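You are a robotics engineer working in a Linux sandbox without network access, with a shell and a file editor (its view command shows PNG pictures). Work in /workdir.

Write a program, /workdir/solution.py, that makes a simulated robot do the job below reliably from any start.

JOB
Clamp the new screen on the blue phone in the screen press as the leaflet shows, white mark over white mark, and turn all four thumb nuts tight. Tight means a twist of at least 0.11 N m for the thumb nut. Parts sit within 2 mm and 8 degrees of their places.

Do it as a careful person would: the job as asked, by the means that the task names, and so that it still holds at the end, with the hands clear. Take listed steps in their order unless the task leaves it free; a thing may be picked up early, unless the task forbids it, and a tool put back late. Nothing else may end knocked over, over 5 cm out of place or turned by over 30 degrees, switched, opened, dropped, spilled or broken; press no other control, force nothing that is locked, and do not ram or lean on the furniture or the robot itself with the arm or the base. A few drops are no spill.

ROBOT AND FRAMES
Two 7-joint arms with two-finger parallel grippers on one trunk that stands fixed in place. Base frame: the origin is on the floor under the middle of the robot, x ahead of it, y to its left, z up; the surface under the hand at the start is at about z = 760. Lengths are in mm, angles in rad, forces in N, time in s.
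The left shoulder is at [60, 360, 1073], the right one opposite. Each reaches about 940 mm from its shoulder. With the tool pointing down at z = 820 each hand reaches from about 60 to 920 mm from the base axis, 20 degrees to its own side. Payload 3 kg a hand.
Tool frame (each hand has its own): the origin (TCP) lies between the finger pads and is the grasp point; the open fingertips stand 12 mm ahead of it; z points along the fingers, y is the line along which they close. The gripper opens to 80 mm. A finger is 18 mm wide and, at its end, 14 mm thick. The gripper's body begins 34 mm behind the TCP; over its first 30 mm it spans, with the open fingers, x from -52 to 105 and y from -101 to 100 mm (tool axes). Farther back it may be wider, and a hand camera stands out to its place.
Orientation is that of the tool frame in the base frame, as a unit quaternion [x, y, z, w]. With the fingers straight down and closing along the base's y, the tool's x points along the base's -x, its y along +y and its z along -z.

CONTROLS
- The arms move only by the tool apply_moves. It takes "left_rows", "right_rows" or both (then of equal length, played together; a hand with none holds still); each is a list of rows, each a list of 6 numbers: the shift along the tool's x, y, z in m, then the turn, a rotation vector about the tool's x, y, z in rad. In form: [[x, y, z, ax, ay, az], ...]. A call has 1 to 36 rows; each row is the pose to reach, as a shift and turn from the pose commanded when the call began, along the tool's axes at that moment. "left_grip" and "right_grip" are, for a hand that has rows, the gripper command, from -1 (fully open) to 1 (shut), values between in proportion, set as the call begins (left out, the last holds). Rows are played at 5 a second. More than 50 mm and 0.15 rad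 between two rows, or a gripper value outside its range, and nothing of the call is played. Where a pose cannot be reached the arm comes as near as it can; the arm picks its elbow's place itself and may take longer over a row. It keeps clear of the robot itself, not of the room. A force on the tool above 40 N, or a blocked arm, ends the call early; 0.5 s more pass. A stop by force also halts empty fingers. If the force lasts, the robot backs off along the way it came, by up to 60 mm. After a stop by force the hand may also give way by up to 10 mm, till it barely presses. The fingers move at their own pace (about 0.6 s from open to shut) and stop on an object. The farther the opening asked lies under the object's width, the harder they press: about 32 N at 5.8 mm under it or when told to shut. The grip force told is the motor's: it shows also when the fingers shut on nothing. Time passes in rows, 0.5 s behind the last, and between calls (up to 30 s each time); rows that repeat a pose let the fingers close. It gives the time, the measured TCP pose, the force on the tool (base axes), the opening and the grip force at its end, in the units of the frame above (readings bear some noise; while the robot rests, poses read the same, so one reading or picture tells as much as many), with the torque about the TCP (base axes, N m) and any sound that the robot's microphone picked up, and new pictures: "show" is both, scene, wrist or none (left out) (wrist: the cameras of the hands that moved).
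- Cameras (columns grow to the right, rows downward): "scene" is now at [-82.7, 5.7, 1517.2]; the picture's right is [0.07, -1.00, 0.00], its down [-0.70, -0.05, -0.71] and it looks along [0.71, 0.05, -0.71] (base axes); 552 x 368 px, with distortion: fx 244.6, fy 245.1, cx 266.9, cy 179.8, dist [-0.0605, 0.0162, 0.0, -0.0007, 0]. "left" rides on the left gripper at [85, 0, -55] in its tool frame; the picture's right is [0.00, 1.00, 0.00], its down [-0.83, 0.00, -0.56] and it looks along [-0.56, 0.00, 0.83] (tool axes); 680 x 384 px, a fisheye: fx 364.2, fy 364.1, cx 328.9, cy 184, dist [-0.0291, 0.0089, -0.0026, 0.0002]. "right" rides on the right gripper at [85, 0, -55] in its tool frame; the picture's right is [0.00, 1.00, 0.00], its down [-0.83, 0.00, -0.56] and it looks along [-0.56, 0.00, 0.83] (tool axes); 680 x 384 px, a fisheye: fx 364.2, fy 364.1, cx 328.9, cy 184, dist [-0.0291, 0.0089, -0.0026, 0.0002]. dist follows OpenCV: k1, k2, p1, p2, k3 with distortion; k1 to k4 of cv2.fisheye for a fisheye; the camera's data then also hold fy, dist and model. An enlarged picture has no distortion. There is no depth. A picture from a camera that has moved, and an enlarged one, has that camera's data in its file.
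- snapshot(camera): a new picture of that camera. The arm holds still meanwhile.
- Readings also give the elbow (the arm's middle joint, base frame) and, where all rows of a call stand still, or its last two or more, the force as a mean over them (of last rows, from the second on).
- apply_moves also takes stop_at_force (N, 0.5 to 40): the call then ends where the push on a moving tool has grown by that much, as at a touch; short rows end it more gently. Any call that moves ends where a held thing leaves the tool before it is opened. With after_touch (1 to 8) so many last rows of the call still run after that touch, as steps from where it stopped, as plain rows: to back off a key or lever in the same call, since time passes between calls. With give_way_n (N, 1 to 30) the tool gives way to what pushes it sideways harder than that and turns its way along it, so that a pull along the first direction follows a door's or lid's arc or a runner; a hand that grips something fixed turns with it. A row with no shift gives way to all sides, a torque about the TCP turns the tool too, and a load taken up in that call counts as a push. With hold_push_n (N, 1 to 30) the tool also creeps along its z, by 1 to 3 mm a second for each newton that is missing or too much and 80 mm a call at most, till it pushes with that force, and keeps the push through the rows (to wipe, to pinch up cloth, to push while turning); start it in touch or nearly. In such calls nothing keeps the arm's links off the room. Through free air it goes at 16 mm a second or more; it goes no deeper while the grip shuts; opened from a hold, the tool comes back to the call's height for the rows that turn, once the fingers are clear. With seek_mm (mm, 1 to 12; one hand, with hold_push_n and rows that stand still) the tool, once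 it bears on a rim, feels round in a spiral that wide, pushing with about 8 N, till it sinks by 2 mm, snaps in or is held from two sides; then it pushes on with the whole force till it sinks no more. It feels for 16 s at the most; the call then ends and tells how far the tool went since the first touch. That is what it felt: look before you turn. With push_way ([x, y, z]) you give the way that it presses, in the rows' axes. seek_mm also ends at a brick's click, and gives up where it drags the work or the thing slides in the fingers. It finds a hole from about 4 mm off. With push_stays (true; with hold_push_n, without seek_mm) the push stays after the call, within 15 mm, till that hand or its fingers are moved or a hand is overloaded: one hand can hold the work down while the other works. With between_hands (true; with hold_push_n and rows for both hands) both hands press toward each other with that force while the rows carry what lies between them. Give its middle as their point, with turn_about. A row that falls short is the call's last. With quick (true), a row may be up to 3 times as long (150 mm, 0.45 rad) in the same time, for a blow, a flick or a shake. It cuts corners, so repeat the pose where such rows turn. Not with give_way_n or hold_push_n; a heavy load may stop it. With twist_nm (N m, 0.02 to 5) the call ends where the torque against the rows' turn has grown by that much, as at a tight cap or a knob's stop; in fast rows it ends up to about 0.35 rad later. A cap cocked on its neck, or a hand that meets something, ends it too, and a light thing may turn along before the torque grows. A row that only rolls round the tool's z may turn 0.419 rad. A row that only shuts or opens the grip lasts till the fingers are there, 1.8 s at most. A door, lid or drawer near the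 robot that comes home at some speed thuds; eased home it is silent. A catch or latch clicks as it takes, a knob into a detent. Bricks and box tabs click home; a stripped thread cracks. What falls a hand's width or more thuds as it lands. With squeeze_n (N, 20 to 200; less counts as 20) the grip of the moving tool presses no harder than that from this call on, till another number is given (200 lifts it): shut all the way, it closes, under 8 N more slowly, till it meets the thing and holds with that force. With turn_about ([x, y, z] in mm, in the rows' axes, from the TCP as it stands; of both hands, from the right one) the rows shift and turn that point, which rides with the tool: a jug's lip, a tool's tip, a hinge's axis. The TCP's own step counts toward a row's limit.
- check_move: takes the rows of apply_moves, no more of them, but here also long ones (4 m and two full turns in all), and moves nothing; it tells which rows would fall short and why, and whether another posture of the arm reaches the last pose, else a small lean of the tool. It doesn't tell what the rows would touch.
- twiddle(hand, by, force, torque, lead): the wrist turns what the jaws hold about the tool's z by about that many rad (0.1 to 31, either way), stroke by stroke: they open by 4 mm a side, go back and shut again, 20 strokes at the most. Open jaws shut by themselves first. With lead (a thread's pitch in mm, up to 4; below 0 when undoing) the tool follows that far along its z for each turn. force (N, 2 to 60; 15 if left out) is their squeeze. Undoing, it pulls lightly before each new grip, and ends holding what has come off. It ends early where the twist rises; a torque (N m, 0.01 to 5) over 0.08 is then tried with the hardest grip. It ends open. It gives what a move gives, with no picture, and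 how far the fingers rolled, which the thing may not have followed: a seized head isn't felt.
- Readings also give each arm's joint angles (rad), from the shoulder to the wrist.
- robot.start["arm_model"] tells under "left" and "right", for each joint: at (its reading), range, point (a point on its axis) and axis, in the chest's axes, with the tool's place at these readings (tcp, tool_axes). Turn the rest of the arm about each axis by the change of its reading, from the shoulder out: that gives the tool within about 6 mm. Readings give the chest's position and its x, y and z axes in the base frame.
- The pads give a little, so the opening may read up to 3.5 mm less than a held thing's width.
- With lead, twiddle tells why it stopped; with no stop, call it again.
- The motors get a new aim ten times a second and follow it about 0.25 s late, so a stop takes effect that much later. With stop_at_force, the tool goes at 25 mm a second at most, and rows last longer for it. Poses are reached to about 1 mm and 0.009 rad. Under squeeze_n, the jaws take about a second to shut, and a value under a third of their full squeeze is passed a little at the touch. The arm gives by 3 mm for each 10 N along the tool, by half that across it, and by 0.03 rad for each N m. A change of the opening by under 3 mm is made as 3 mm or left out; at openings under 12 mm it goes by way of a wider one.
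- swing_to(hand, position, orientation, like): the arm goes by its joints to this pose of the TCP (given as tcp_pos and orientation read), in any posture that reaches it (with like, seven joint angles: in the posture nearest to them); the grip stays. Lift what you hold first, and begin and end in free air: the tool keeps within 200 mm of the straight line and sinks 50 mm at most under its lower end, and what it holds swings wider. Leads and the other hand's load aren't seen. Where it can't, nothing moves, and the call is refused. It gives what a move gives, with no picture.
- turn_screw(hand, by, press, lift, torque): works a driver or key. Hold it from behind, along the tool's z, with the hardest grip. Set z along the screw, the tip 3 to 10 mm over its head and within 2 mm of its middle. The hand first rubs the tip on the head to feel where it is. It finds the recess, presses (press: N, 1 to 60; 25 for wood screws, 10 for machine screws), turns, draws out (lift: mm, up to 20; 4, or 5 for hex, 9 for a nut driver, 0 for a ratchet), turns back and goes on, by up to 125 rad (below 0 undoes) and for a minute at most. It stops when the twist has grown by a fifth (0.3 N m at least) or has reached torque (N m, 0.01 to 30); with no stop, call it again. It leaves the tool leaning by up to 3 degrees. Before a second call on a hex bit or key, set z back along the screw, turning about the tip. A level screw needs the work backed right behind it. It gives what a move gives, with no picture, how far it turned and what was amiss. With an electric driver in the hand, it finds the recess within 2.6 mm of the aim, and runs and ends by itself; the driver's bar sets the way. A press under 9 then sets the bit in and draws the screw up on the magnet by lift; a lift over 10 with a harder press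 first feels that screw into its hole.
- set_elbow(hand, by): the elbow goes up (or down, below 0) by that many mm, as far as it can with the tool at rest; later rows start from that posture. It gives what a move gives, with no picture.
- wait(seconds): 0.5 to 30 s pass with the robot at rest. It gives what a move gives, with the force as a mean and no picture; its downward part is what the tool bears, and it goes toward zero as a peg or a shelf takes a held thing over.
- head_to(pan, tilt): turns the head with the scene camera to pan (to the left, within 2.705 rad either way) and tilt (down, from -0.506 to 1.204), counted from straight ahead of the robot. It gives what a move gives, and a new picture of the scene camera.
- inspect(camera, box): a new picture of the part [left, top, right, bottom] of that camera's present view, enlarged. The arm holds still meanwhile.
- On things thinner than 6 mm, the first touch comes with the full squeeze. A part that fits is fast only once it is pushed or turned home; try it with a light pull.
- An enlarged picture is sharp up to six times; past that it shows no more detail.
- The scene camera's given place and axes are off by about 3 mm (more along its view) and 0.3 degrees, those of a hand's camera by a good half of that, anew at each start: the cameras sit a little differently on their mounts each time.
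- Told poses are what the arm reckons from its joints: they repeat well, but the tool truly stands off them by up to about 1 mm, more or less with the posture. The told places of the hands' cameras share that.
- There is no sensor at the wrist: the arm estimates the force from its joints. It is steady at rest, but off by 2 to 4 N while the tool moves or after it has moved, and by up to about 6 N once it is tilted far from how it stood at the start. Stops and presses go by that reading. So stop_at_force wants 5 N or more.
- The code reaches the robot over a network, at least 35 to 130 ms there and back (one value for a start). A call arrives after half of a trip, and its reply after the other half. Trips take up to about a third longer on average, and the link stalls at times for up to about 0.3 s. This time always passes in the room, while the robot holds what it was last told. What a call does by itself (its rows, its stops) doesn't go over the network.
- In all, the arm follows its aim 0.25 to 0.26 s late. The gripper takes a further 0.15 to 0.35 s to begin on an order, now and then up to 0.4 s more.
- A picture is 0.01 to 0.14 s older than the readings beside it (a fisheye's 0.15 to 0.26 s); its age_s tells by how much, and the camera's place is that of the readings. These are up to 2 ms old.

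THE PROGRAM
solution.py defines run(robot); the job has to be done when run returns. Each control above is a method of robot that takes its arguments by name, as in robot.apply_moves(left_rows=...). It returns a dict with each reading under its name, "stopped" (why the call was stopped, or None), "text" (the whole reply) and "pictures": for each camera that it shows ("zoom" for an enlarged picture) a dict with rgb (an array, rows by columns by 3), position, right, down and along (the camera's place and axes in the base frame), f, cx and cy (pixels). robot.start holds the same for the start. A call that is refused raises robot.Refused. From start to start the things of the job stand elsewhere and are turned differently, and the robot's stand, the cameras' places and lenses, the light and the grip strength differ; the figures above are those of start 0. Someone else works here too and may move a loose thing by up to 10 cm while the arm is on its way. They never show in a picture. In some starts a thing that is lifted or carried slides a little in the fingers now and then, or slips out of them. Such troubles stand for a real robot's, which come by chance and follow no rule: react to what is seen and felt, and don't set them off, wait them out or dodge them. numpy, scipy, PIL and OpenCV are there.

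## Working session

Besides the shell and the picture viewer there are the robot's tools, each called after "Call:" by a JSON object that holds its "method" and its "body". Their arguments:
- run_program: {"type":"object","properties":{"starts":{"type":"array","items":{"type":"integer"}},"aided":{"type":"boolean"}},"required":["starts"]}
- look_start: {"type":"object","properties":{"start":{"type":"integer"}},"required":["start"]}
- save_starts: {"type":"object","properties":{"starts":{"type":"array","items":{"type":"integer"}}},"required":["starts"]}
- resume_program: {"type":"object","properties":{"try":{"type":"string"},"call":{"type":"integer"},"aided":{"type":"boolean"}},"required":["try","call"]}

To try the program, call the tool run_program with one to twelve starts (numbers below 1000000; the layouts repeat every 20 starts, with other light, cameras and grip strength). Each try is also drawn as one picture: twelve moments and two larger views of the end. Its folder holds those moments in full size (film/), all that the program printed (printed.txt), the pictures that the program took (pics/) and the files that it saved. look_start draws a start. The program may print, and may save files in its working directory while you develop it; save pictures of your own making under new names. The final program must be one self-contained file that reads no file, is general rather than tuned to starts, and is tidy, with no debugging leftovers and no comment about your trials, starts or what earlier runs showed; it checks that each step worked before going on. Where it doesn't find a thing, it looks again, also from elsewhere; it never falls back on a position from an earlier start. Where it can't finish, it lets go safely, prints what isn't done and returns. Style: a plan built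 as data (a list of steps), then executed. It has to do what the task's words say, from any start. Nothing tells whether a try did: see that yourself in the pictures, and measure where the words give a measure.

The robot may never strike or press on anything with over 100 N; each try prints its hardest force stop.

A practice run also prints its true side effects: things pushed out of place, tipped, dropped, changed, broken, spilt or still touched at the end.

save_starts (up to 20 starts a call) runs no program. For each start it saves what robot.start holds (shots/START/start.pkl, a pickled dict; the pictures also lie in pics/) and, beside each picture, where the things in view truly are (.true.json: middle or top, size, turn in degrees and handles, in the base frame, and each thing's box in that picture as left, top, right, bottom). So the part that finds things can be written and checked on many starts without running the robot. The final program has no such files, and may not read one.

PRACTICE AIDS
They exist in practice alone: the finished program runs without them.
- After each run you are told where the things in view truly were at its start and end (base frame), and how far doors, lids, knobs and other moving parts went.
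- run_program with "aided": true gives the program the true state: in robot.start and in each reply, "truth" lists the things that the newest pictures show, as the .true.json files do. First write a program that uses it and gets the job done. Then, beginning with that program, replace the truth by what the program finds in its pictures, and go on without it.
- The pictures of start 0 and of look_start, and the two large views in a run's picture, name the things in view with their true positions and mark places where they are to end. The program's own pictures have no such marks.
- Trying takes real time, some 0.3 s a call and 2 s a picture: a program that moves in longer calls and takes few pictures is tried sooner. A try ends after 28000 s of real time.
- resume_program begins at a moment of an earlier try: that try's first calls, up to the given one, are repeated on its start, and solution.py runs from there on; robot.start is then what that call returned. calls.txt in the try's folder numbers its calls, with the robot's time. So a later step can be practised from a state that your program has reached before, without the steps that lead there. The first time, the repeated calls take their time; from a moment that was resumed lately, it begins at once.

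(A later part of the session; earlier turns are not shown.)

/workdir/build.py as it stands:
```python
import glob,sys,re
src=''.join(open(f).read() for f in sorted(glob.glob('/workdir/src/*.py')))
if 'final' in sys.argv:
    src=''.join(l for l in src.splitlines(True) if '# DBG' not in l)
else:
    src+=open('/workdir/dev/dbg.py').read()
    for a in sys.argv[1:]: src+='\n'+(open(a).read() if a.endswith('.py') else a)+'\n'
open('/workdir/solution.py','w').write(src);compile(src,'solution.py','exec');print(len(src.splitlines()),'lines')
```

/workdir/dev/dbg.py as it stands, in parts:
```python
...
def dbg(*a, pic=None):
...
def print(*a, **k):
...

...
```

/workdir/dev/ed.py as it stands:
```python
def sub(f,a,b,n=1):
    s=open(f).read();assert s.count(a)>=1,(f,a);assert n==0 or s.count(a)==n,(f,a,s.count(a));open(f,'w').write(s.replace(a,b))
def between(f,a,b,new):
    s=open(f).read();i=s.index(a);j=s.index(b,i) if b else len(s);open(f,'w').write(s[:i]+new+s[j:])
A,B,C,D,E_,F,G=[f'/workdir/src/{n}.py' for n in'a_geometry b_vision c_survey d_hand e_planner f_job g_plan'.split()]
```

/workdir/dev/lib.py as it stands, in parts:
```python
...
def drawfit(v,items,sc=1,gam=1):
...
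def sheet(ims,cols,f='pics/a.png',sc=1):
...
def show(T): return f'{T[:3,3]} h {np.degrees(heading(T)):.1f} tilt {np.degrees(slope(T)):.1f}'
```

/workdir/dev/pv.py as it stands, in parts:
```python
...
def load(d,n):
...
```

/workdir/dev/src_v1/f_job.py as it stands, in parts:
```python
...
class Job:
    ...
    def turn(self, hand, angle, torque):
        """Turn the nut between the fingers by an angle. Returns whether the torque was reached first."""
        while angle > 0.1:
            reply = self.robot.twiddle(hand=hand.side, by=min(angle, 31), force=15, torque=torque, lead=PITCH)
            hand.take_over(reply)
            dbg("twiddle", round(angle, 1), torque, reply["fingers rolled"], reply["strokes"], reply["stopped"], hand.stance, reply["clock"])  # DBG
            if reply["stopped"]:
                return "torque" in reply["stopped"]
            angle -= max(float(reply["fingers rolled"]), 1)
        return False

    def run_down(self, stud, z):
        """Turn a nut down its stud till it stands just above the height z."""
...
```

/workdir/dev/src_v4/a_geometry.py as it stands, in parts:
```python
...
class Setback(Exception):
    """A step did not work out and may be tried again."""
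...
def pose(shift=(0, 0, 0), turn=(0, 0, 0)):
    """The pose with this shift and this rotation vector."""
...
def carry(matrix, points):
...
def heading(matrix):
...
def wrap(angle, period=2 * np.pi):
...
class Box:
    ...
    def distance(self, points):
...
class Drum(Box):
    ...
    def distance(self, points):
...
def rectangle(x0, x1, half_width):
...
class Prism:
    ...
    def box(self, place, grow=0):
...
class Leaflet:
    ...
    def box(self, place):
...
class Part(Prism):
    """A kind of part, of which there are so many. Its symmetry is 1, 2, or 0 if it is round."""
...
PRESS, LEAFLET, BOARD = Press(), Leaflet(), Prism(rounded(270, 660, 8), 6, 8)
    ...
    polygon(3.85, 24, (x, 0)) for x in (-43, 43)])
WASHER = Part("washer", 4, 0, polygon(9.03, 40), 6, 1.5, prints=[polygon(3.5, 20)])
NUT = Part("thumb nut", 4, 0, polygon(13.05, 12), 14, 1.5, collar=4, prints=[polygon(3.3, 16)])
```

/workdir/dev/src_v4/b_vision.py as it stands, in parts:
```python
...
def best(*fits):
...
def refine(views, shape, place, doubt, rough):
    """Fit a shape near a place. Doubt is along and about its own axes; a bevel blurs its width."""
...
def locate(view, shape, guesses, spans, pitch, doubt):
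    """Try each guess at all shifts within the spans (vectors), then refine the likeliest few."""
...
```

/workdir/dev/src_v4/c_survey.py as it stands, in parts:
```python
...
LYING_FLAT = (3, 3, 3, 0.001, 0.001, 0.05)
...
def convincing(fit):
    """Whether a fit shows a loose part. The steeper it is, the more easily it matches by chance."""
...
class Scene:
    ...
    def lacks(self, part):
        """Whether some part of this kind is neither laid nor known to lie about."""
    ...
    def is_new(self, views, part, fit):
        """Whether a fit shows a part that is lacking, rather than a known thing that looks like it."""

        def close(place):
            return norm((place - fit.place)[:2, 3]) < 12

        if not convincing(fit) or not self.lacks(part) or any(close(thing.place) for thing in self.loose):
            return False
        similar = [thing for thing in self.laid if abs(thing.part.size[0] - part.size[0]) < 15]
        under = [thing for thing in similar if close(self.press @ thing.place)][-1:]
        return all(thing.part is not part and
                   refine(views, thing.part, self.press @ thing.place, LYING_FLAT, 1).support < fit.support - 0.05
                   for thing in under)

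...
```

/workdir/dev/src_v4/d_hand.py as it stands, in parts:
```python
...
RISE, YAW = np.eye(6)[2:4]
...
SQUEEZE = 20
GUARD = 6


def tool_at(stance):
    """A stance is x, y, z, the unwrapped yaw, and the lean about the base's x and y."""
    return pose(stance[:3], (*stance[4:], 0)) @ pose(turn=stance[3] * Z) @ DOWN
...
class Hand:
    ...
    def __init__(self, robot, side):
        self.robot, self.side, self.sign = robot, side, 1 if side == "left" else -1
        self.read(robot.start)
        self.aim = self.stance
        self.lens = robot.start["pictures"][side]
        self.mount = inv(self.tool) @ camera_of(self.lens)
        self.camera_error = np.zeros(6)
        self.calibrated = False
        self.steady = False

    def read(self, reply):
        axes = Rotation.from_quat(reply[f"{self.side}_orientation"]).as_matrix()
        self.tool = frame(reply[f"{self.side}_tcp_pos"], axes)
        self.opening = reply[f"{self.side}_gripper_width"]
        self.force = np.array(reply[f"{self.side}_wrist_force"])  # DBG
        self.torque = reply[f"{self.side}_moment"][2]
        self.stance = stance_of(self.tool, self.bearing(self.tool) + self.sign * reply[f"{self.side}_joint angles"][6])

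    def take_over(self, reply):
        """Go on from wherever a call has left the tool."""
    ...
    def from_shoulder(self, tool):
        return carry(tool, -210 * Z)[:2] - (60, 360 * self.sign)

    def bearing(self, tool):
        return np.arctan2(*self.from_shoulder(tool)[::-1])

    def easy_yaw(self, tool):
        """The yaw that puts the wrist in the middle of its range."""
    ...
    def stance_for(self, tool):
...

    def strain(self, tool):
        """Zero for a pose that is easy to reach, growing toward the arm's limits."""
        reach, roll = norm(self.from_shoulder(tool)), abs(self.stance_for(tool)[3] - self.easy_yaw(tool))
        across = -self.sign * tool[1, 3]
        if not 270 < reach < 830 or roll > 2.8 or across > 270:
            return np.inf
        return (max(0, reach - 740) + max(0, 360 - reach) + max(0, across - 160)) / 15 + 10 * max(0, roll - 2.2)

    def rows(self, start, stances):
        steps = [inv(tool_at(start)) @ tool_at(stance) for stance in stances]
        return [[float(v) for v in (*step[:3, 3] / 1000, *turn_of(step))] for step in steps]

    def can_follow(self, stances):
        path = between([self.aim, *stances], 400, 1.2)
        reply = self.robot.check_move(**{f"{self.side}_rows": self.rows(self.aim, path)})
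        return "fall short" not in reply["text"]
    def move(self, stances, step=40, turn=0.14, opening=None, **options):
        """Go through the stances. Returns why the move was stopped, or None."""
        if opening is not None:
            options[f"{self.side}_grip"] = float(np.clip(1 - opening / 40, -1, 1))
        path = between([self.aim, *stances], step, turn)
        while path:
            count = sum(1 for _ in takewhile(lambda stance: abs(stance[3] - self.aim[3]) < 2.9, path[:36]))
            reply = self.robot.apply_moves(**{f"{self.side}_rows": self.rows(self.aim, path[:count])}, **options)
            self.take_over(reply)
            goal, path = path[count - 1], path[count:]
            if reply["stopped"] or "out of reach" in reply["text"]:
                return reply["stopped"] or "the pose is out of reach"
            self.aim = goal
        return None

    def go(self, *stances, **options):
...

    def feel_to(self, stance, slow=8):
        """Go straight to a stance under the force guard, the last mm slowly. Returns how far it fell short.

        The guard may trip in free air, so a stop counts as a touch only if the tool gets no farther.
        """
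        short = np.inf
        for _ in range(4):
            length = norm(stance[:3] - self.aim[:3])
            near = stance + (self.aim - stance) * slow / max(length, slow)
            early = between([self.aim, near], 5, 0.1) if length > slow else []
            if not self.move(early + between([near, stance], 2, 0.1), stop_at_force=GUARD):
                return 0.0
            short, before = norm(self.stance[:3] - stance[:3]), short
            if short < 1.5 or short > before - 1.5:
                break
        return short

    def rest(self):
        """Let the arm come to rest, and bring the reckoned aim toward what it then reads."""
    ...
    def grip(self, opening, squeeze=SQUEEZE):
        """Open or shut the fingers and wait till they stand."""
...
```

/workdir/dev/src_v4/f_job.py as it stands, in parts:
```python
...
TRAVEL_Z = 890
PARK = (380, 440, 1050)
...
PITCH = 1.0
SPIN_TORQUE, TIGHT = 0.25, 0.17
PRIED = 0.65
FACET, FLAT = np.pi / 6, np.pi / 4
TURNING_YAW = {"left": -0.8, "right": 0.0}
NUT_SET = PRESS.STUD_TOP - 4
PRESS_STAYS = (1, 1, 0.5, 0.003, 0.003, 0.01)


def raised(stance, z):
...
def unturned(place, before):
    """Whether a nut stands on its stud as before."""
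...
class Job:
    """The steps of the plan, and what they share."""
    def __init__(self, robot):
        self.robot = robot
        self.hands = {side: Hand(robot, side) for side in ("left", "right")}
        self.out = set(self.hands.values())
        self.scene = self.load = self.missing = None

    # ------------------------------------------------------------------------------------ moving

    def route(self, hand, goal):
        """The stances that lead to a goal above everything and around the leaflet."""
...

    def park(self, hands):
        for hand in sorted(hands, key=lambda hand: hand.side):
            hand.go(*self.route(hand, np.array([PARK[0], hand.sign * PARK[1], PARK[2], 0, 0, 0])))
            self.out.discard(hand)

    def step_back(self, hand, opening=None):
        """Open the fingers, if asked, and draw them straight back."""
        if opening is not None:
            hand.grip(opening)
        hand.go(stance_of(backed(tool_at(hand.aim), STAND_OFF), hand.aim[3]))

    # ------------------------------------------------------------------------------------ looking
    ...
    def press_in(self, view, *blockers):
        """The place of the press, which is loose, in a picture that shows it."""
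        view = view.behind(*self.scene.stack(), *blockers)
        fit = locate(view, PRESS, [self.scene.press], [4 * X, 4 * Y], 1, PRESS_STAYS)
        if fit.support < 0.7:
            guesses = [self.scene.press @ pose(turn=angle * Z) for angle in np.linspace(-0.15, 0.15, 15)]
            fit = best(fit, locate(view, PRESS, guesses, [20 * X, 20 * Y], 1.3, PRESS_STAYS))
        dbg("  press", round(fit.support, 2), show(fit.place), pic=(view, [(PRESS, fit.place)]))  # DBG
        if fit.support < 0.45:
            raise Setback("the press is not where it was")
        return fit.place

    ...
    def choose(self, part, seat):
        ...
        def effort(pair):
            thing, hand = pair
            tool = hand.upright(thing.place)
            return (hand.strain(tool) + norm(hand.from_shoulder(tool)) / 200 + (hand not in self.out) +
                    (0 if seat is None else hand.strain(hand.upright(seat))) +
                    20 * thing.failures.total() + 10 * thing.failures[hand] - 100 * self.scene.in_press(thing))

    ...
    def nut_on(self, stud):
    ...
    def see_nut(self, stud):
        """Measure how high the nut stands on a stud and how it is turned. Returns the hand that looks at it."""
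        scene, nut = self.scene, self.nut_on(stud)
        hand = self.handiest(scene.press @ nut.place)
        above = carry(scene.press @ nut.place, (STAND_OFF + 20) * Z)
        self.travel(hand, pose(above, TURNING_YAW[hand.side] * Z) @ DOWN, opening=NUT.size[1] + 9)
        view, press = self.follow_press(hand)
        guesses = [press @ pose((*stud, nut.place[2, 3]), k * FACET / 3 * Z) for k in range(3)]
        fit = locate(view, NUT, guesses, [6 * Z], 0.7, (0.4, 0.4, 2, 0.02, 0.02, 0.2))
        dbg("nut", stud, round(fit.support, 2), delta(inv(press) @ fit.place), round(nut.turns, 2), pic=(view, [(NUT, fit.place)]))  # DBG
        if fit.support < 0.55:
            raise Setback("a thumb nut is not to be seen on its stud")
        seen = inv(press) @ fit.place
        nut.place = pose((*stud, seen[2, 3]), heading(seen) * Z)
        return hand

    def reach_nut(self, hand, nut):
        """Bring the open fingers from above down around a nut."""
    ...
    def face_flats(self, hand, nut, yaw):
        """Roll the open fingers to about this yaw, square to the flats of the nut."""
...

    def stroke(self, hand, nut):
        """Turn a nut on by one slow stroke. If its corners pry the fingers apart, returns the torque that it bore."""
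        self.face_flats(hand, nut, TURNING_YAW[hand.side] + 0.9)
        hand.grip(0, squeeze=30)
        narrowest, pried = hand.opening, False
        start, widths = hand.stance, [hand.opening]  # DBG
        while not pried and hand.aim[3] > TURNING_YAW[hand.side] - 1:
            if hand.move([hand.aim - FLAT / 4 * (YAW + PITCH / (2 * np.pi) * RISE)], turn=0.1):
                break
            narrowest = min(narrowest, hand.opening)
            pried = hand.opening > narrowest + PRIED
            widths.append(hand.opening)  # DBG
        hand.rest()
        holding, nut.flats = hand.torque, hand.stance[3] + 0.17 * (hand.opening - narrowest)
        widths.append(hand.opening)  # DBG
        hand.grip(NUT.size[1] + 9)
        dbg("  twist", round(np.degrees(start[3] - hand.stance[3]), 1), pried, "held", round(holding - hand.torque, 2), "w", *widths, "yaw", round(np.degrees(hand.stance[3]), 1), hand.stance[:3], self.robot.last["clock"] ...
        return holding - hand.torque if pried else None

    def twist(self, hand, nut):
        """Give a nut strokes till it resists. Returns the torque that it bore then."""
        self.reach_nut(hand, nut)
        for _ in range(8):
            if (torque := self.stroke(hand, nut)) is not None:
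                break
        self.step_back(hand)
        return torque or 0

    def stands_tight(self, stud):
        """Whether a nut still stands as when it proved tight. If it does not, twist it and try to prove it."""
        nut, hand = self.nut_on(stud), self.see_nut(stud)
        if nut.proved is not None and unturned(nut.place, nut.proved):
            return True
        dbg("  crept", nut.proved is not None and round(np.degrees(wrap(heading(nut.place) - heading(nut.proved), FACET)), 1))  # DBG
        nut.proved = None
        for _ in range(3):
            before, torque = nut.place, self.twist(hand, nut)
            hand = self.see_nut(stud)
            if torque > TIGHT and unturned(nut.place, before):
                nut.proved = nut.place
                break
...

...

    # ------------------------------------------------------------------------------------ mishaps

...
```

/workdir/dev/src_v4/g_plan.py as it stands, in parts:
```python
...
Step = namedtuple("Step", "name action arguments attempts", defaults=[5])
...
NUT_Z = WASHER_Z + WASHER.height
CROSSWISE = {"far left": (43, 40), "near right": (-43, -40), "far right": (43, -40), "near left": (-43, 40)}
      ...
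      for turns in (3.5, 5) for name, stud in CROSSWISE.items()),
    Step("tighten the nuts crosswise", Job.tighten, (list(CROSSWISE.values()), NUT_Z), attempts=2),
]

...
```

```bash
cd /workdir && sed -n '/== 9 /,$p' runs/040_start53/log.txt | cut -c1-170 | head -60; echo; sed -n '/== 8 /,$p' runs/040_start65/log.txt | cut -c1-170 | tail -32
```

```text
== 9 lay the left bar call 212 clock 292.1 
look1 clamp bar right 0.55 [ 605.09 -397.34  760.96] h 70.8 t 4.6 #42
look1 clamp bar right 0.47 [ 604.69 -396.34  759.45] h 72.0 t 4.1 #43
Setback: the clamp bar is not where it was.
scan clamp bar 0.72 [ 590.07 -393.74  774.46] h 73.2 t 36.4 False #44
scan clamp bar 0.63 [ 772.17 -303.64  763.32] h 52.6 t 46.0 False #45
scan clamp bar 0.62 [ 599.42 -396.98  774.52] h 71.8 t 33.4 False #46
scan clamp bar 0.6 [ 775.7  -318.96  758.  ] h 54.3 t 30.9 False #47
scan clamp bar 0.47 [ 621.91 -345.69  806.34] h 85.8 t 10.1 False 
scan clamp bar 0.45 [ 606.91 -396.86  779.84] h 62.2 t 32.9 False 
scan clamp bar 0.44 [ 594.   -409.93  775.37] h 64.0 t 32.3 False 
scan clamp bar 0.38 [ 547.67 -450.46  783.27] h 123.3 t 61.7 False 
scan clamp bar 0.36 [ 574.02 -390.61  838.52] h 51.2 t 38.5 False 
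scan clamp bar 0.33 [ 551.09 -430.32  834.13] h 56.8 t 40.0 False 
scan clamp bar 0.32 [ 563.5  -436.71  790.08] h 47.4 t 39.9 False 
scan clamp bar 0.29 [ 558.05 -442.74  786.17] h 62.8 t 20.3 False 
scan clamp bar 0.25 [ 544.88 -468.86  793.68] h 119.6 t 39.8 False 
scan clamp bar 0.24 [ 568.76 -496.79  734.03] h 117.0 t 33.6 False 
survey 0.76 0.73 ['p bar', 'b nut', 'b nut', 'b nut', 'b nut', 'asher', 'asher', 'asher'] 
look1 clamp bar right 0.55 [ 605.4  -397.15  760.32] h 71.0 t 4.5 #48
look1 clamp bar right 0.48 [ 604.23 -404.05  758.96] h 72.3 t 24.4 #49
Setback: the clamp bar is not where it was.
scan clamp bar 0.7 [ 589.75 -393.68  774.67] h 73.9 t 36.4 False #50
scan clamp bar 0.63 [ 598.22 -396.75  776.28] h 72.1 t 33.6 False #51
scan clamp bar 0.58 [ 774.93 -319.72  758.23] h 55.8 t 30.7 False #52
scan clamp bar 0.51 [ 653.24 -318.28  765.66] h 101.7 t 42.0 False #53
scan clamp bar 0.48 [ 811.22 -308.55  746.08] h 76.9 t 26.9 False 
scan clamp bar 0.47 [ 603.38 -386.67  774.39] h 66.5 t 32.2 False 
scan clamp bar 0.45 [ 592.38 -409.48  778.12] h 60.3 t 34.1 False 
scan clamp bar 0.44 [ 605.67 -397.2   781.49] h 60.9 t 32.6 False 
scan clamp bar 0.35 [ 571.93 -387.    839.74] h 39.6 t 52.5 False 
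scan clamp bar 0.34 [ 552.13 -430.64  831.17] h 62.3 t 38.7 False 
scan clamp bar 0.33 [ 745.86 -316.25  799.7 ] h 64.4 t 31.6 False 
scan clamp bar 0.27 [ 555.32 -440.36  792.1 ] h 60.1 t 25.2 False 
scan clamp bar 0.25 [ 553.66 -459.54  784.1 ] h 61.0 t 35.0 False 
scan clamp bar 0.22 [ 528.47 -467.72  855.45] h 121.1 t 31.5 False 
survey 0.77 0.73 ['p bar', 'b nut', 'b nut', 'b nut', 'b nut', 'asher', 'asher', 'asher'] 
look1 clamp bar right 0.55 [ 606.07 -397.34  758.4 ] h 70.5 t 3.0 #54
look1 clamp bar right 0.47 [ 607.35 -401.92  768.06] h 72.6 t 23.2 #55
Setback: the clamp bar is not where it was.
scan clamp bar 0.68 [ 589.7  -393.69  774.97] h 74.5 t 36.8 False #56
scan clamp bar 0.57 [ 600.04 -397.18  773.13] h 71.1 t 33.2 False #57
scan clamp bar 0.49 [ 756.37 -331.66  774.87] h 65.0 t 28.5 False 
scan clamp bar 0.48 [ 559.09 -436.87  805.78] h 42.9 t 62.4 False 
scan clamp bar 0.48 [ 624.34 -344.66  804.04] h 85.3 t 14.7 False 
scan clamp bar 0.47 [ 562.39 -430.6   803.9 ] h 49.8 t 62.5 False 
scan clamp bar 0.46 [ 592.33 -414.14  775.25] h 63.7 t 32.7 False 
scan clamp bar 0.37 [ 542.01 -451.94  800.98] h 123.2 t 64.1 False 
scan clamp bar 0.37 [ 604.76 -397.57  780.54] h 61.1 t 37.9 False 
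scan clamp bar 0.36 [ 554.34 -494.95  769.35] h 116.1 t 61.6 False 
scan clamp bar 0.3 [ 579.01 -385.61  827.4 ] h 42.0 t 42.3 False 
scan clamp bar 0.28 [ 554.81 -441.46  792.02] h 62.1 t 24.6 False 
scan clamp bar 0.24 [ 546.37 -462.9   789.94] h 116.8 t 43.4 False 
scan clamp bar 0.23 [ 542.65 -473.45  815.98] h 120.1 t 28.1 False 
survey 0.77 0.73 ['p bar', 'b nut', 'b nut', 'b nut', 'b nut', 'asher', 'asher', 'asher'] 
look1 clamp bar right 0.56 [ 606.56 -397.95  757.66] h 70.0 t 1.5 #58
look1 clamp bar right 0.5 [ 605.67 -399.19  760.32] h 72.4 t 24.9 #59
Setback: the clamp bar is not where it was.
scan clamp bar 0.68 [ 590.49 -393.57  773.81] h 73.6 t 36.3 False #60
scan clamp bar 0.65 [ 779.07 -302.33  756.64] h 51.8 t 44.7 False #61

  load 0.88 [0.26 0.12 0.14] [ 0.6 -0.2  0.1] | 0.88 [0.12 0.15 0.25] [ 0.8 -0.2  0.1] #43
  press 0.8 [616.46  90.29 766.3 ] h 0.1 t 0.0 #44
  hover [-1.41  0.64  0.24] [  3.46 -10.88   3.01] 
  down 23.7 [-1.    0.32 23.66] [-0.8  1.4  0.2] 
  load 0.86 [-0.15 -0.    0.25] [-0.1 -0.2  0.1] | 0.86 [-0.38 -0.02  0.47] [-0.3 -0.   0.1] #45
  press 0.85 [617.59  90.32 766.08] h 0.0 t 0.2 #46
  hover [ 1.11 -0.13 -0.39] [-3.4   3.79  0.58] 
  down 0.0 [0.47 0.54 0.32] [-1.6 -0.5  1.8] 
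check 0.88 [-0.13  0.4   0.98] [ 0.  -0.9  0.2] 1.83 #47
        
== 10 lay the far left washer call 216 clock 282.9 
look1 washer left 1.0 [405.86 175.35 762.82] h -0.0 t 0.3 #48
look2 0.94 [407.16 176.13 759.86] h 0.1 t 1.0 #49
grasp [406.93 176.11 773.06   0.     0.    -0.02] 28.06 hold [-0.   0.  13.2  0.   0.   0. ] room 12.0 
gripped 15.9 [ 1.7 -2.4  0.7] 
  load 0.93 [-0.05  0.3   0.3 ] [-0.4  0.2 -0.1] | 0.92 [-0.95  0.4   0.94] [-0.3  0.8 -0. ] #50
  press 0.88 [616.44  90.22 766.42] h -0.2 t 0.1 #51
  hover [-1.08 -0.61 -0.05] [-0.82  5.02 -3.82] 
  down 0.0 [ 0.45 -0.24  0.95] [ 0.8 -2.4 -0.6] 
check 0.82 [-0.05  0.01  0.83] [-0.2 -1.   0.2] 0.98 #52
        
== 11 lay the near right washer call 241 clock 318.8 
look1 washer left 0.82 [416.6  371.2  764.11] h 3.7 t 29.7 #53
look2 0.65 [419.   373.66 764.67] h 4.6 t 34.6 #54
grasp [413.6  373.96 776.69   0.06  -0.02  -0.4 ] 28.06 hold [ 2.38  0.   12.96  0.   -0.    0.2 ] room 12.0 
Setback: the fingers met something on the way to the washer.
Setback: the left arm was stopped: the pose is out of reach.
Setback: the left arm was stopped: the pose is out of reach.
Setback: the left arm was stopped: the pose is out of reach.
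Setback: the left arm was stopped: the pose is out of reach.
Not done: lay the near right washer, and the 15 steps after it.
Setback: the left arm was stopped: the pose is out of reach.
```

```bash
cd /workdir && grep -n "out of reach" runs/040_start65/replies.txt | head -4 | cut -c1-330; grep -n "out of reach" runs/040_start64/replies.txt | head -4 | cut -c1-330; grep "^==" runs/040_start64/log.txt | tail -3;  grep "^==" runs/040_start65/log.txt | tail -3
```

```text
251:251 apply_moves {'left_rows': (11, array([ 0.,  0., 40., -0.,  0.,  0.])), 'stop_at_force': 6} 337.3 [403.9 374.4 802.4] [2.7 1.  0.8] 29.0 [-0.32  0.3   0.24  3.03  0.02 -0.57 -0.06] left hand out of reach, approached as far as the arm can: row 4 (row 4: joint 4, 6 at its end (1 is at the shoulder); short by 5.0 mm and 0.0 
252:252 apply_moves {'left_rows': (9, array([ 1.  ,  0.21, 27.46,  0.  , -0.01,  0.  ])), 'stop_at_force': 6} 338.3 [407.  374.  797.4] [1.9 1.  1.2] 29.0 [-0.31  0.33  0.24  3.01  0.03 -0.58 -0.07] left hand out of reach, approached as far as the arm can: row 2 (row 2: joint 4, 6 at its end (1 is at the shoulder); short by 5.0 
253:253 apply_moves {'left_rows': (7, array([ 1.9 ,  0.55, 21.65,  0.  , -0.01,  0.  ])), 'stop_at_force': 6} 339.2 [409.4 375.  792.5] [3.2 0.8 1. ] 29.0 [-0.31  0.35  0.23  3.    0.03 -0.58 -0.07] left hand out of reach, approached as far as the arm can: row 2 (row 2: joint 4, 6 at its end (1 is at the shoulder); short by 4.0 
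254:254 apply_moves {'left_rows': (7, array([ 2.12, -0.55, 16.24,  0.  , -0.02,  0.  ])), 'stop_at_force': 6} 340.2 [411.2 374.7 790.1] [3.5 0.5 1.5] 29.0 [-0.32  0.36  0.23  2.99  0.02 -0.58 -0.07] left hand out of reach, approached as far as the arm can: row 2 (row 2: joint 6 at its end (1 is at the shoulder); short by 5.0 mm 
410:410 apply_moves {'left_rows': (10, array([189.07,  -8.01,  68.35,   0.12,  -0.56,  -0.15]))} 570.9 [485.   29.1 919.3] [ 0.9 -1.7  0.5] 24.5 [ 1.42  0.59 -0.83  1.83 -2.87 -0.57  0.71] left hand out of reach, approached as far as the arm can: row 5 (row 5: joint 5, 6 at its end (1 is at the shoulder); short by 10.0 mm and 0.
413:413 apply_moves {'left_rows': (24, array([  22.93, -394.67, -158.86,    0.57,    0.02,   -2.81]))} 575.5 [463.9 111.7 945.8] [ 1.1 -1.5 -1. ] 24.5 [ 1.47  0.39 -0.99  2.06 -2.85 -0.57  1.1 ] left hand out of reach, approached as far as the arm can: row 6 (row 6: joint 5, 6 at its end (1 is at the shoulder); short by 17.0 mm 
416:416 apply_moves {'left_rows': (20, array([ 190.58, -267.98, -132.45,    0.4 ,    0.18,   -2.36]))} 578.5 [455.9 136.  956.3] [ 0.9 -1.5  0.1] 24.5 [ 1.54  0.33 -1.09  2.12 -2.85 -0.58  1.22] left hand out of reach, approached as far as the arm can: row 2 (row 2: joint 5, 6 at its end (1 is at the shoulder); short by 8.0 mm a
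419:419 apply_moves {'left_rows': (19, array([ 217.64, -212.51, -120.16,    0.34,    0.21,   -2.19]))} 581.6 [451.5 152.8 963.2] [-0.3 -0.8  0.2] 24.5 [ 1.6   0.29 -1.18  2.16 -2.86 -0.58  1.31] left hand out of reach, approached as far as the arm can: row 2 (row 2: joint 5, 6 at its end (1 is at the shoulder); short by 17.0 mm 
== 13 lay the near left washer call 347 clock 477.7 
== 14 set the far left nut on its stud call 371 clock 507.1 
== 15 set the near right nut on its stud call 395 clock 540.2 
== 9 lay the left bar call 183 clock 243.2 
== 10 lay the far left washer call 216 clock 282.9 
== 11 lay the near right washer call 241 clock 318.8 
```

```bash
cd /workdir && cat > /tmp/e1.py <<'EOF'
exec(open('dev/ed.py').read())
# ---- hand
sub(D,'''GUARD = 6
''','''GUARD = 6
SHOULDER = np.array([60, 360, 1073])
UPPER_ARM, FOREARM, WRIST_BACK, WRIST_ASIDE = 327, 393, 210, 88
OUT_OF_REACH = "the pose is out of reach"
''')
sub(D,'''        self.calibrated = False
        self.steady = False
''','''        self.easy_joints = [float(angle) for angle in robot.start[f"{side}_joint angles"]]
        self.calibrated = self.steady = self.tangled = False
''')
sub(D,'''        self.torque = reply[f"{self.side}_moment"][2]
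''','''        self.torque = reply[f"{self.side}_moment"][2]  # DBG
''')
sub(D,'''        return carry(tool, -210 * Z)[:2] - (60, 360 * self.sign)

    def bearing(self, tool):
        return np.arctan2(*self.from_shoulder(tool)[::-1])
''','''        """The way from the shoulder to the wrist."""
        return carry(tool, -WRIST_BACK * Z) - SHOULDER * (1, self.sign, 1)

    def reach(self, tool):
        return norm(self.from_shoulder(tool)[:2])

    def bearing(self, tool):
        return np.arctan2(*self.from_shoulder(tool)[1::-1])

    def wrist(self, tool):
        """How far the wrist is bent in the upright plane of the arm, and how far the tool leans out of that plane."""
        x, y, rise = self.from_shoulder(tool)
        reach = np.hypot(x, y)
        ahead, aside = tool[:2, 2] @ ((x, -y), (y, x)) / reach
        span = np.hypot(reach - WRIST_ASIDE, rise)
        corner = np.arccos(np.clip((FOREARM ** 2 + span ** 2 - UPPER_ARM ** 2) / (2 * FOREARM * span), -1, 1))
        return np.arcsin(rise / span) - corner + 1.36 - ahead, abs(aside)
''')
between(D,'''    def strain(self, tool):''','''    def rows(self''','''    def strain(self, tool):
        """Zero for a pose that is easy to reach, growing toward the arm's limits.

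        A wrist that is nearly straight cannot lean aside without the whole arm winding up.
        """
        reach, roll = self.reach(tool), abs(self.stance_for(tool)[3] - self.easy_yaw(tool))
        across = -self.sign * tool[1, 3]
        bend, aside = self.wrist(tool)
        cramp = max(0, 1.2 * aside - max(bend, 0) - 0.15)
        if not 270 < reach < 830 or roll > 2.8 or across > 270 or bend < -0.4 or cramp > 0.25:
            return np.inf
        return ((max(0, reach - 740) + max(0, 360 - reach) + max(0, across - 160)) / 15 +
                10 * max(0, roll - 2.2) + 25 * cramp + 15 * max(0, -0.05 - bend))

''')
sub(D,'''            if reply["stopped"] or "out of reach" in reply["text"]:
                return reply["stopped"] or "the pose is out of reach"
''','''            if reply["stopped"]:
                return reply["stopped"]
            if "out of reach" in reply["text"]:
                self.tangled = True
                return OUT_OF_REACH
''')
sub(D,'''    def feel_to(self, stance, slow=8):''','''    def untangle(self, stance):
        """Go by the joints to a stance, in the posture that the arm began with."""
        orientation = Rotation.from_matrix(tool_at(stance)[:3, :3]).as_quat()
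        self.take_over(self.robot.swing_to(hand=self.side, position=stance[:3].tolist(),
                                           orientation=orientation.tolist(), like=self.easy_joints))
        self.tangled = False

    def feel_to(self, stance, slow=8):''')
sub(F,'''norm(hand.from_shoulder(tool)) / 200''','''hand.reach(tool) / 200''')
between(F,'''    def park(self, hands):''','''    def step_back''','''    def park(self, hands):
        for hand in sorted(hands, key=lambda hand: hand.side):
            goal = np.array([PARK[0], hand.sign * PARK[1], PARK[2], 0, 0, 0])
            if hand.tangled:
                hand.move([raised(hand.aim, TRAVEL_Z + 80)])
                hand.untangle(goal)
            else:
                hand.go(*self.route(hand, goal))
            self.out.discard(hand)

''')
# ---- press_in
sub(F,'''        fit = locate(view, PRESS, [self.scene.press], [4 * X, 4 * Y], 1, PRESS_STAYS)
        if fit.support < 0.7:
            guesses = [self.scene.press @ pose(turn=angle * Z) for angle in np.linspace(-0.15, 0.15, 15)]
            fit = best(fit, locate(view, PRESS, guesses, [20 * X, 20 * Y], 1.3, PRESS_STAYS))
''','''        stayed = refine([view], PRESS, self.scene.press, PRESS_STAYS, 1)
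        moved = locate(view, PRESS, [self.scene.press], [4 * X, 4 * Y], 1, PRESS_STAYS)
        if best(stayed, moved).support < 0.7:
            guesses = [self.scene.press @ pose(turn=angle * Z) for angle in np.linspace(-0.15, 0.15, 15)]
            moved = best(moved, locate(view, PRESS, guesses, [20 * X, 20 * Y], 1.3, PRESS_STAYS))
        fit = moved if moved.support > stayed.support + 0.1 else stayed
''')
# ---- is_new
sub(C,'''        if not convincing(fit) or not self.lacks(part) or any(close(thing.place) for thing in self.loose):
            return False
''','''        if not convincing(fit) or not self.lacks(part) or any(close(thing.place) for thing in self.loose):
            return False
        if LEAFLET.box(self.leaflet).distance(fit.place[:3, 3]) < 0:
            return False
''')
# ---- nuts
sub(F,'''        fit = locate(view, NUT, guesses, [6 * Z], 0.7, (0.4, 0.4, 2, 0.02, 0.02, 0.2))
''','''        fit = locate(view, NUT, guesses, [6 * Z], 0.7, ON_ITS_STUD)
        for _ in range(4):
            fit = refine([view], NUT, fit.place, ON_ITS_STUD, 0.7)
''')
sub(F,'''SPIN_TORQUE, TIGHT = 0.25, 0.17
PRIED = 0.65
''','''SPIN_TORQUE = 0.25
PRIED = 0.65
''')
sub(F,'''PRESS_STAYS = (1, 1, 0.5, 0.003, 0.003, 0.01)
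''','''PRESS_STAYS = (1, 1, 0.5, 0.003, 0.003, 0.01)
ON_ITS_STUD = (0.4, 0.4, 2, 0.02, 0.02, 0.2)
''')
sub(F,'''        self.scene = self.load = self.missing = None
''','''        self.scene = self.load = self.missing = None
        self.tight = set()
''')
between(F,'''    def stroke(self, hand, nut):''','''    # ------------------------------------------------------------------------------------ mishaps''','''    def stroke(self, hand, nut):
        """Turn a nut on by one slow stroke. Returns the angle rolled, and whether it pried the fingers apart.

        To pry them apart against their squeeze, the corners of a nut must bear well over the torque asked for.
        """
        self.face_flats(hand, nut, TURNING_YAW[hand.side] + 0.9)
        hand.grip(0, squeeze=30)
        start, narrowest, pried = hand.aim[3], hand.opening, False
        widths = [hand.opening]  # DBG
        while not pried and hand.aim[3] > TURNING_YAW[hand.side] - 1:
            if hand.move([hand.aim - FLAT / 4 * (YAW + PITCH / (2 * np.pi) * RISE)], turn=0.1):
                break
            narrowest = min(narrowest, hand.opening)
            pried = hand.opening > narrowest + PRIED
            widths.append(hand.opening)  # DBG
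        hand.rest()
        nut.flats = hand.stance[3] + 0.17 * (hand.opening - narrowest)
        holding, widths = hand.torque, widths + [hand.opening]  # DBG
        hand.grip(NUT.size[1] + 9)
        dbg("  twist", round(np.degrees(start - hand.aim[3]), 1), pried, "held", round(holding - hand.torque, 2), "w", *widths, "yaw", round(np.degrees(hand.stance[3]), 1), hand.stance[:3], self.robot.last["clock"])  # DBG
        return start - hand.aim[3], pried

    def twist(self, hand, nut, pries):
        """Give a nut strokes till it has resisted so many. Returns whether it did so within less than a facet."""
        self.reach_nut(hand, nut)
        total = 0
        for _ in range(pries + 7):
            rolled, pried = self.stroke(hand, nut)
            total, pries = total + rolled, pries - pried
            if not pries:
                break
        self.step_back(hand)
        return not pries and total < FACET

    def tighten(self, stud):
        """Twist a nut till it is seen to bear that without turning, unless it still stands as it did then.

        Twisting one nut may ease off its neighbour, so the others are to be looked at again afterward.
        """
        if stud in self.tight:
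            return
        nut, hand = self.nut_on(stud), self.see_nut(stud)
        if nut.proved is not None and unturned(nut.place, nut.proved):
            return self.tight.add(stud)
        dbg("  crept", nut.proved is not None and round(np.degrees(wrap(heading(nut.place) - heading(nut.proved), FACET)), 1))  # DBG
        nut.proved, self.tight = None, set()
        for pries in (2, 2, 6, 2, 6, 2, 6, 2):
            before, resisted = nut.place, self.twist(hand, nut, pries)
            hand = self.see_nut(stud)
            if resisted and unturned(nut.place, before):
                nut.proved = nut.place
                return self.tight.add(stud)

    def confirm(self, studs, washer_top):
        """Make sure that all nuts have stayed tight, down on their washers."""
        if not self.tight.issuperset(studs):
            raise Setback("a thumb nut does not stay tight")
        if any(self.nut_on(stud).place[2, 3] > washer_top + 1 for stud in studs):
            raise Setback("a thumb nut has jammed above its washer")

''')
sub(G,'''    Step("tighten the nuts crosswise", Job.tighten, (list(CROSSWISE.values()), NUT_Z), attempts=2),
''','''    *(Step(f"tighten the {name} nut, round {number}", Job.tighten, (stud,))
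      for number in range(1, 6) for name, stud in CROSSWISE.items()),
    Step("confirm that the nuts are tight", Job.confirm, (list(CROSSWISE.values()), NUT_Z), attempts=1),
''')
EOF
python3 /tmp/e1.py && python3 build.py && python3 dev/lint.py; cat dev/pv.py
```

```text
1716 lines
undefined set()
unused ['run', 'time', 'Image', 'persistent_id', 'persistent_load']
self attrs set()
long [424, 909, 1082, 1117, 1167, 1204, 1246, 1332, 1334, 1411, 1416, 1475, 1503, 1528, 1553, 1676, 1683, 1684, 1685, 1694, 1700, 1706]
# usage: pv.py rundir n n n ... [cols=4] [sc=.7]
exec(open('/workdir/dev/lib.py').read())
SHAPES={p.name:p for p in(BED_PAD,PHONE,SCREEN,CUSHION,PLATE,BAR,WASHER,NUT)};SHAPES['press']=PRESS
def load(d,n):
    D=pickle.load(open(f'{d}/v{int(n):03d}.pk','rb'))
    v=View(cv2.imdecode(D['jpg'],1),D['camera'],D['focal'],D['centre'],[Box(p,-h,h) for p,h in D['blockers']])
    return v,[(SHAPES[s],p) for s,p in D['items']]
if __name__=='__main__':
    o=dict(a.split('=') for a in sys.argv[1:] if '=' in a);ims=[];d=None
    for a in sys.argv[1:]:
        if '=' in a: continue
        if not a.isdigit(): d='runs/'+a;continue
        v,it=load(d,a);im=drawfit(v,it,1,float(o.get('gam',.8)));cv2.putText(im,d[5:]+' #'+a,(5,25),0,.8,(255,255,0),2);ims.append(im)
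    sheet(ims,int(o.get('cols',4)),sc=float(o.get('sc',.7)))
```

```bash
cd /workdir && sed -n '246,275p' runs/040_start65/replies.txt | cut -c1-420 | grep -v inspect; echo; sed -n '403,412p' runs/040_start64/replies.txt | cut -c1-420| grep -v inspect; tail -25 runs/040_start64/log.txt | cut -c1-200
```

```text
246 apply_moves {'left_rows': (11, array([  5.21, -49.72,  62.18,   0.01,  -0.14,   1.28])), 'left_grip': 0.2985} 330.6 [410.2 377.  828.8] [-1.  -0.4 -0.1] 29.0 [-0.77  0.03  0.79  2.91  0.5   0.13 -1.75] 
247 wait {'seconds': 0.5} 331.6 
249 check_move {'left_rows': (3, array([ 1.14, -1.21, 51.63, -0.24, -0.23, -1.31]))} None every row is in reach
250 apply_moves {'left_rows': (12, array([  2.35, -13.33,  13.53,  -0.24,  -0.23,  -1.31])), 'left_grip': 0.2985} 336.0 [399.4 374.6 814.7] [ 1.8  0.9 -1. ] 29.0 [-0.95  0.38  0.97  3.03  0.48 -0.58 -0.49] 
251 apply_moves {'left_rows': (11, array([ 0.,  0., 40., -0.,  0.,  0.])), 'stop_at_force': 6} 337.3 [403.9 374.4 802.4] [2.7 1.  0.8] 29.0 [-0.32  0.3   0.24  3.03  0.02 -0.57 -0.06] left hand out of reach, approached as far as the arm can: row 4 (row 4: joint 4, 6 at its end (1 is at the shoulder); short by 5.0 mm and 0.0 rad)
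252 apply_moves {'left_rows': (9, array([ 1.  ,  0.21, 27.46,  0.  , -0.01,  0.  ])), 'stop_at_force': 6} 338.3 [407.  374.  797.4] [1.9 1.  1.2] 29.0 [-0.31  0.33  0.24  3.01  0.03 -0.58 -0.07] left hand out of reach, approached as far as the arm can: row 2 (row 2: joint 4, 6 at its end (1 is at the shoulder); short by 5.0 mm and 0.0 rad)
253 apply_moves {'left_rows': (7, array([ 1.9 ,  0.55, 21.65,  0.  , -0.01,  0.  ])), 'stop_at_force': 6} 339.2 [409.4 375.  792.5] [3.2 0.8 1. ] 29.0 [-0.31  0.35  0.23  3.    0.03 -0.58 -0.07] left hand out of reach, approached as far as the arm can: row 2 (row 2: joint 4, 6 at its end (1 is at the shoulder); short by 4.0 mm and 0.0 rad)
254 apply_moves {'left_rows': (7, array([ 2.12, -0.55, 16.24,  0.  , -0.02,  0.  ])), 'stop_at_force': 6} 340.2 [411.2 374.7 790.1] [3.5 0.5 1.5] 29.0 [-0.32  0.36  0.23  2.99  0.02 -0.58 -0.07] left hand out of reach, approached as far as the arm can: row 2 (row 2: joint 6 at its end (1 is at the shoulder); short by 5.0 mm and 0.017 rad)
255 apply_moves {'left_rows': (2, array([  0.,   0., -50.,  -0.,  -0.,  -0.]))} 342.5 [392.7 376.3 836.6] [2.5 0.2 0.2] 29.0 [-1.32  0.4   1.41  3.03  0.82 -0.51 -0.77] 
256 apply_moves {'left_rows': (7, array([ -72.2 ,   53.69, -204.34,   -0.04,    0.38,    0.05]))} 344.8 [387.9 399.7 965.7] [ 1.   0.2 -0.6] 29.0 [-2.33  0.25  2.29  2.51  2.85 -0.57 -2.92] left hand out of reach, approached as far as the arm can: row 5 (row 5: joint 5, 6 at its end (1 is at the shoulder); short by 20.0 mm and 0.052 rad)
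257 apply_moves {'left_rows': (3, array([-14.03,  38.32, -84.42,  -0.02,   0.24,   0.03]))} 345.6 [387.9 399.8 965.7] [ 1.1  0.2 -0.7] 29.0 [-2.33  0.25  2.29  2.51  2.85 -0.57 -2.92] left hand out of reach, approached as far as the arm can: row 1 (row 1: joint 5, 6 at its end (1 is at the shoulder); short by 31.0 mm and 0.087 rad)
258 apply_moves {'left_rows': (3, array([-14.02,  38.22, -84.42,  -0.02,   0.24,   0.03]))} 346.3 [388.1 400.8 965.9] [ 1.4  0.1 -0.6] 29.0 [-2.32  0.25  2.29  2.51  2.85 -0.57 -2.92] left hand out of reach, approached as far as the arm can: row 1 (row 1: joint 5, 6 at its end (1 is at the shoulder); short by 31.0 mm and 0.087 rad)
259 apply_moves {'left_rows': (3, array([-13.75,  37.24, -84.26,  -0.02,   0.24,   0.03]))} 347.1 [388.1 400.8 965.9] [ 1.3  0.1 -0.6] 29.0 [-2.32  0.25  2.29  2.51  2.85 -0.57 -2.92] left hand out of reach, approached as far as the arm can: row 1 (row 1: joint 5, 6 at its end (1 is at the shoulder); short by 31.0 mm and 0.087 rad)
260 apply_moves {'left_rows': (3, array([-13.75,  37.24, -84.26,  -0.02,   0.24,   0.03]))} 347.9 [388.  401.8 965.9] [ 1.6 -0.1 -0.2] 29.0 [-2.32  0.25  2.29  2.51  2.85 -0.57 -2.92] left hand out of reach, approached as far as the arm can: row 1 (row 1: joint 5, 6 at its end (1 is at the shoulder); short by 31.0 mm and 0.087 rad)

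403 check_move {'left_rows': (4, array([ 0.07,  0.01, 51.53, -0.02,  0.  ,  3.14]))} None every row is in reach
404 apply_moves {'left_rows': (21, array([ 0.47, -0.05, 10.53, -0.01, -0.  ,  2.87])), 'left_grip': 0.09749999999999992} 560.6 [434.9  18.8 813. ] [-0.1 -0.5  1.3] 37.0 [ 1.64  0.59 -0.94  2.37 -1.42 -0.04 -0.44] 
405 apply_moves {'left_rows': (2, array([-0.05, -0.01,  1.  , -0.  ,  0.  ,  0.27])), 'left_grip': 0.09749999999999992} 561.6 [435.8  20.1 812. ] [-0.4 -2.9  0.6] 37.0 [ 1.62  0.59 -0.93  2.36 -1.47 -0.05 -0.67] 
406 apply_moves {'left_rows': (11, array([-0., -0., 40.,  0., -0.,  0.])), 'stop_at_force': 6} 564.4 [456.9  19.1 778.5] [-1.3 -2.1  0.3] 37.0 [ 1.52  0.75 -0.87  2.18 -1.8  -0.11 -0.28] 
407 apply_moves {'left_rows': (2, array([ 0., -0.,  0.,  0.,  0.,  0.])), 'squeeze_n': 20, 'left_grip': 1.0} 566.2 [456.9  19.2 778.6] [-1.1 -2.1  0.4] 24.5 [ 1.52  0.75 -0.87  2.18 -1.8  -0.11 -0.28] 
408 wait {'seconds': 0.5} 567.2 
409 apply_moves {'left_rows': (2, array([ -0.,  -0., -50.,  -0.,  -0.,  -0.]))} 569.0 [431.3  20.5 819.7] [ 0.  -1.   0.9] 24.5 [ 1.84  0.87 -1.19  2.23 -1.83 -0.33 -0.13] 
410 apply_moves {'left_rows': (10, array([189.07,  -8.01,  68.35,   0.12,  -0.56,  -0.15]))} 570.9 [485.   29.1 919.3] [ 0.9 -1.7  0.5] 24.5 [ 1.42  0.59 -0.83  1.83 -2.87 -0.57  0.71] left hand out of reach, approached as far as the arm can: row 5 (row 5: joint 5, 6 at its end (1 is at the shoulder); short by 10.0 mm and 0.035 rad)
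411 apply_moves {'left_rows': (2, array([ 0.,  0., -0.,  0.,  0.,  0.])), 'squeeze_n': 20, 'left_grip': 1.0} 571.9 [485.   29.1 919.2] [ 0.8 -1.5  0.2] 24.5 [ 1.42  0.59 -0.83  1.83 -2.86 -0.57  0.71] 
412 wait {'seconds': 0.5} 572.9 
check 0.92 [-1.08 -0.09  0.36] [-0.1  0.3  1. ] 0.41 #69
        
== 14 set the far left nut on its stud call 371 clock 507.1 
look1 thumb nut left 1.0 [514.23 138.86 766.44] h 11.1 t 0.3 #70
look2 1.0 [513.67 138.75 767.14] h 11.5 t 0.1 #71
grasp [513.67 138.78 784.34   0.72  -0.     0.  ] 36.1 hold [-0.    0.   17.2   0.52  0.   -0.  ] room 12.0 
gripped 24.5 [ 1.4 -1.7  0.1] 
  load 1.0 [-0.05 -0.19 -0.55] [-0.  -0.1 -0. ] | 1.0 [ 0.17 -0.06 -0.72] [ 0.  -0.2 -0. ] #72
  press 0.93 [667.2   89.64 766.27] h 0.1 t 0.1 #73
  hover [-0.46 -0.02  0.86] [ 2.79 -0.2   0.76] 
  down 0.0 [-0.38 -0.01  0.29] [ 0.   0.1 -0.3] 
check 1.0 [-0.28  0.14  0.26] [ 0.1 -0.2  4.1] 0.31 #74
        
== 15 set the near right nut on its stud call 395 clock 540.2 
look1 thumb nut left 0.99 [466.26  19.39 763.69] h -9.8 t 32.1 #75
look2 0.99 [466.39  19.36 763.76] h -9.8 t 32.7 #76
grasp [457.09  19.5  778.23  -3.03  -0.01  -0.57] 36.1 hold [ 0.    0.   17.2  -2.88 -0.    0.  ] room 12.0 
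gripped 24.5 [-1.2 -1.9  0.4] 
Setback: the left arm was stopped: the pose is out of reach.
Setback: the left arm was stopped: the pose is out of reach.
Setback: the left arm was stopped: the pose is out of reach.
Setback: the left arm was stopped: the pose is out of reach.
Setback: the left arm was stopped: the pose is out of reach.
Not done: set the near right nut on its stud, and the 11 steps after it.
Setback: the left arm was stopped: the pose is out of reach.
```

```bash
cd /workdir && cat > /tmp/e2.py <<'EOF'
exec(open('dev/ed.py').read())
sub(F,'''                hand.move([raised(hand.aim, TRAVEL_Z + 80)])
''','''                hand.move(self.route(hand, goal))
''')
sub(D,'''        orientation = Rotation.from_matrix(tool_at(stance)[:3, :3]).as_quat()
        self.take_over(self.robot.swing_to(hand=self.side, position=stance[:3].tolist(),
                                           orientation=orientation.tolist(), like=self.easy_joints))
        self.tangled = False
''','''        self.tangled, orientation = False, Rotation.from_matrix(tool_at(stance)[:3, :3]).as_quat()
        self.take_over(self.robot.swing_to(hand=self.side, position=stance[:3].tolist(),
                                           orientation=orientation.tolist(), like=self.easy_joints))
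''')
sub(A,'''WASHER = Part(''','''BAR_ON_EDGE = Part("clamp bar on its edge", 2, 2, rectangle(-53.8, 53.8, 5), 17.6, 3, bevel=0.3)
WASHER = Part(''')
EOF
python3 /tmp/e2.py && python3 build.py && cat dev/lib.py | head -30 && cat > /tmp/t.py <<'EOF'
import sys; sys.argv=sys.argv[:1]
__name__='x'
exec(open('/workdir/dev/pv.py').read())
ims=[]
for n in (42,43,48,49,54,55):
    v,it=load('/workdir/runs/040_start53',n)
    p=it[0][1]
    g=[pose((*p[:2,3],z),(heading(p)+a)*Z) for z in (760,766) for a in np.linspace(-.12,.12,7)]
    f=locate(v,BAR_ON_EDGE,g,[16*X,16*Y],1.3,LYING_FLAT)
    print(n,round(f.support,2),show(f.place))
    ims.append(drawfit(v,[(BAR_ON_EDGE,f.place)],1,.8))
# false positives on flat bars
import glob,re
for d in sorted(glob.glob('/workdir/runs/040_start*')):
    for l in open(d+'/log.txt'):
        if l.startswith('look1 clamp bar') and float(l.split()[4])>0.7:
            v,it=load(d,l.split('#')[1]);p=it[0][1]
            g=[pose((*p[:2,3],z),(heading(p)+a)*Z) for z in (760,766) for a in np.linspace(-.12,.12,7)]
            f=locate(v,BAR_ON_EDGE,g,[16*X,16*Y],1.3,LYING_FLAT)
            print(d[-2:],l.split()[4],round(f.support,2),end=' | ')
sheet(ims,3,sc=.7)
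EOF
python3 /tmp/t.py
```

```text
1716 lines
import pickle,glob,time,sys
from PIL import Image
exec(''.join(open(f).read() for f in sorted(glob.glob('/workdir/src/*.py'))))
np.set_printoptions(precision=2,suppress=True,linewidth=200)
def pview(p): return View(p['rgb'],frame(p['position'],np.c_[p['right'],p['down'],p['along']]),p['f'],(p['cx'],p['cy']))
def drawfit(v,items,sc=1,gam=1):
    im=cv2.resize((255*(v.rgb/255.)**gam).astype(np.uint8),None,fx=sc,fy=sc,interpolation=cv2.INTER_CUBIC)
    for shape,place in items:
        pts,at,n=v.outline(shape,place)
        if len(at)==0: continue
        o,s=v.probe(at,n,1.4);ok=(abs(o)<max(1.2,.25*v.scale(place)))&(s>.5)
        for p,k in zip(at,ok): cv2.circle(im,(int(round(((p[0]+.5)*sc-.5)*16)),int(round(((p[1]+.5)*sc-.5)*16))),14,(0,255,0) if k else (255,0,255),-1,cv2.LINE_AA,4)
    return im
def sheet(ims,cols,f='pics/a.png',sc=1):
    h=max(i.shape[0] for i in ims);w=max(i.shape[1] for i in ims);W=np.zeros((h*((len(ims)+cols-1)//cols),w*cols,3),np.uint8)
    for k,i in enumerate(ims): W[h*(k//cols):h*(k//cols)+i.shape[0],w*(k%cols):w*(k%cols)+i.shape[1]]=i
    Image.fromarray(cv2.resize(W,None,fx=sc,fy=sc,interpolation=cv2.INTER_AREA)).save(f)
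def show(T): return f'{T[:3,3]} h {np.degrees(heading(T)):.1f} tilt {np.degrees(slope(T)):.1f}'
42 0.82 [ 602.89 -397.13  768.86] h 69.3 tilt 0.0
43 0.93 [ 602.24 -398.06  759.04] h 72.8 tilt 0.0
48 0.79 [ 603.08 -399.38  766.08] h 69.4 tilt 0.0
49 0.93 [ 602.3  -398.16  758.98] h 72.8 tilt 0.0
54 0.81 [ 602.98 -396.79  768.2 ] h 69.4 tilt 0.0
55 0.94 [ 605.02 -387.87  758.4 ] h 72.8 tilt 0.0
50 0.99 0.45 | 50 0.97 0.52 | 51 0.98 0.49 | 51 0.99 0.77 | 51 0.97 0.55 | 53 0.99 0.52 | 53 1.0 0.6 | 56 1.0 0.5 | 56 1.0 0.44 | 56 1.0 0.43 | 56 0.93 0.68 | 59 0.95 0.59 | 59 0.99 0.68 | 59 0.99 0.57 | 60 0.96 0.59 | 60 1.0 0.43 | 62 0.99 0.6 | 62 0.98 0.77 | 63 1.0 0.51 | 63 1.0 0.5 | 64 1.0 0.52 | 64 0.93 0.57 | 65 0.99 0.51 | 65 1.0 0.6 | 66 0.92 0.54 | 66 0.95 0.63 | 67 1.0 0.62 | 67 0.99 0.53 | 
```

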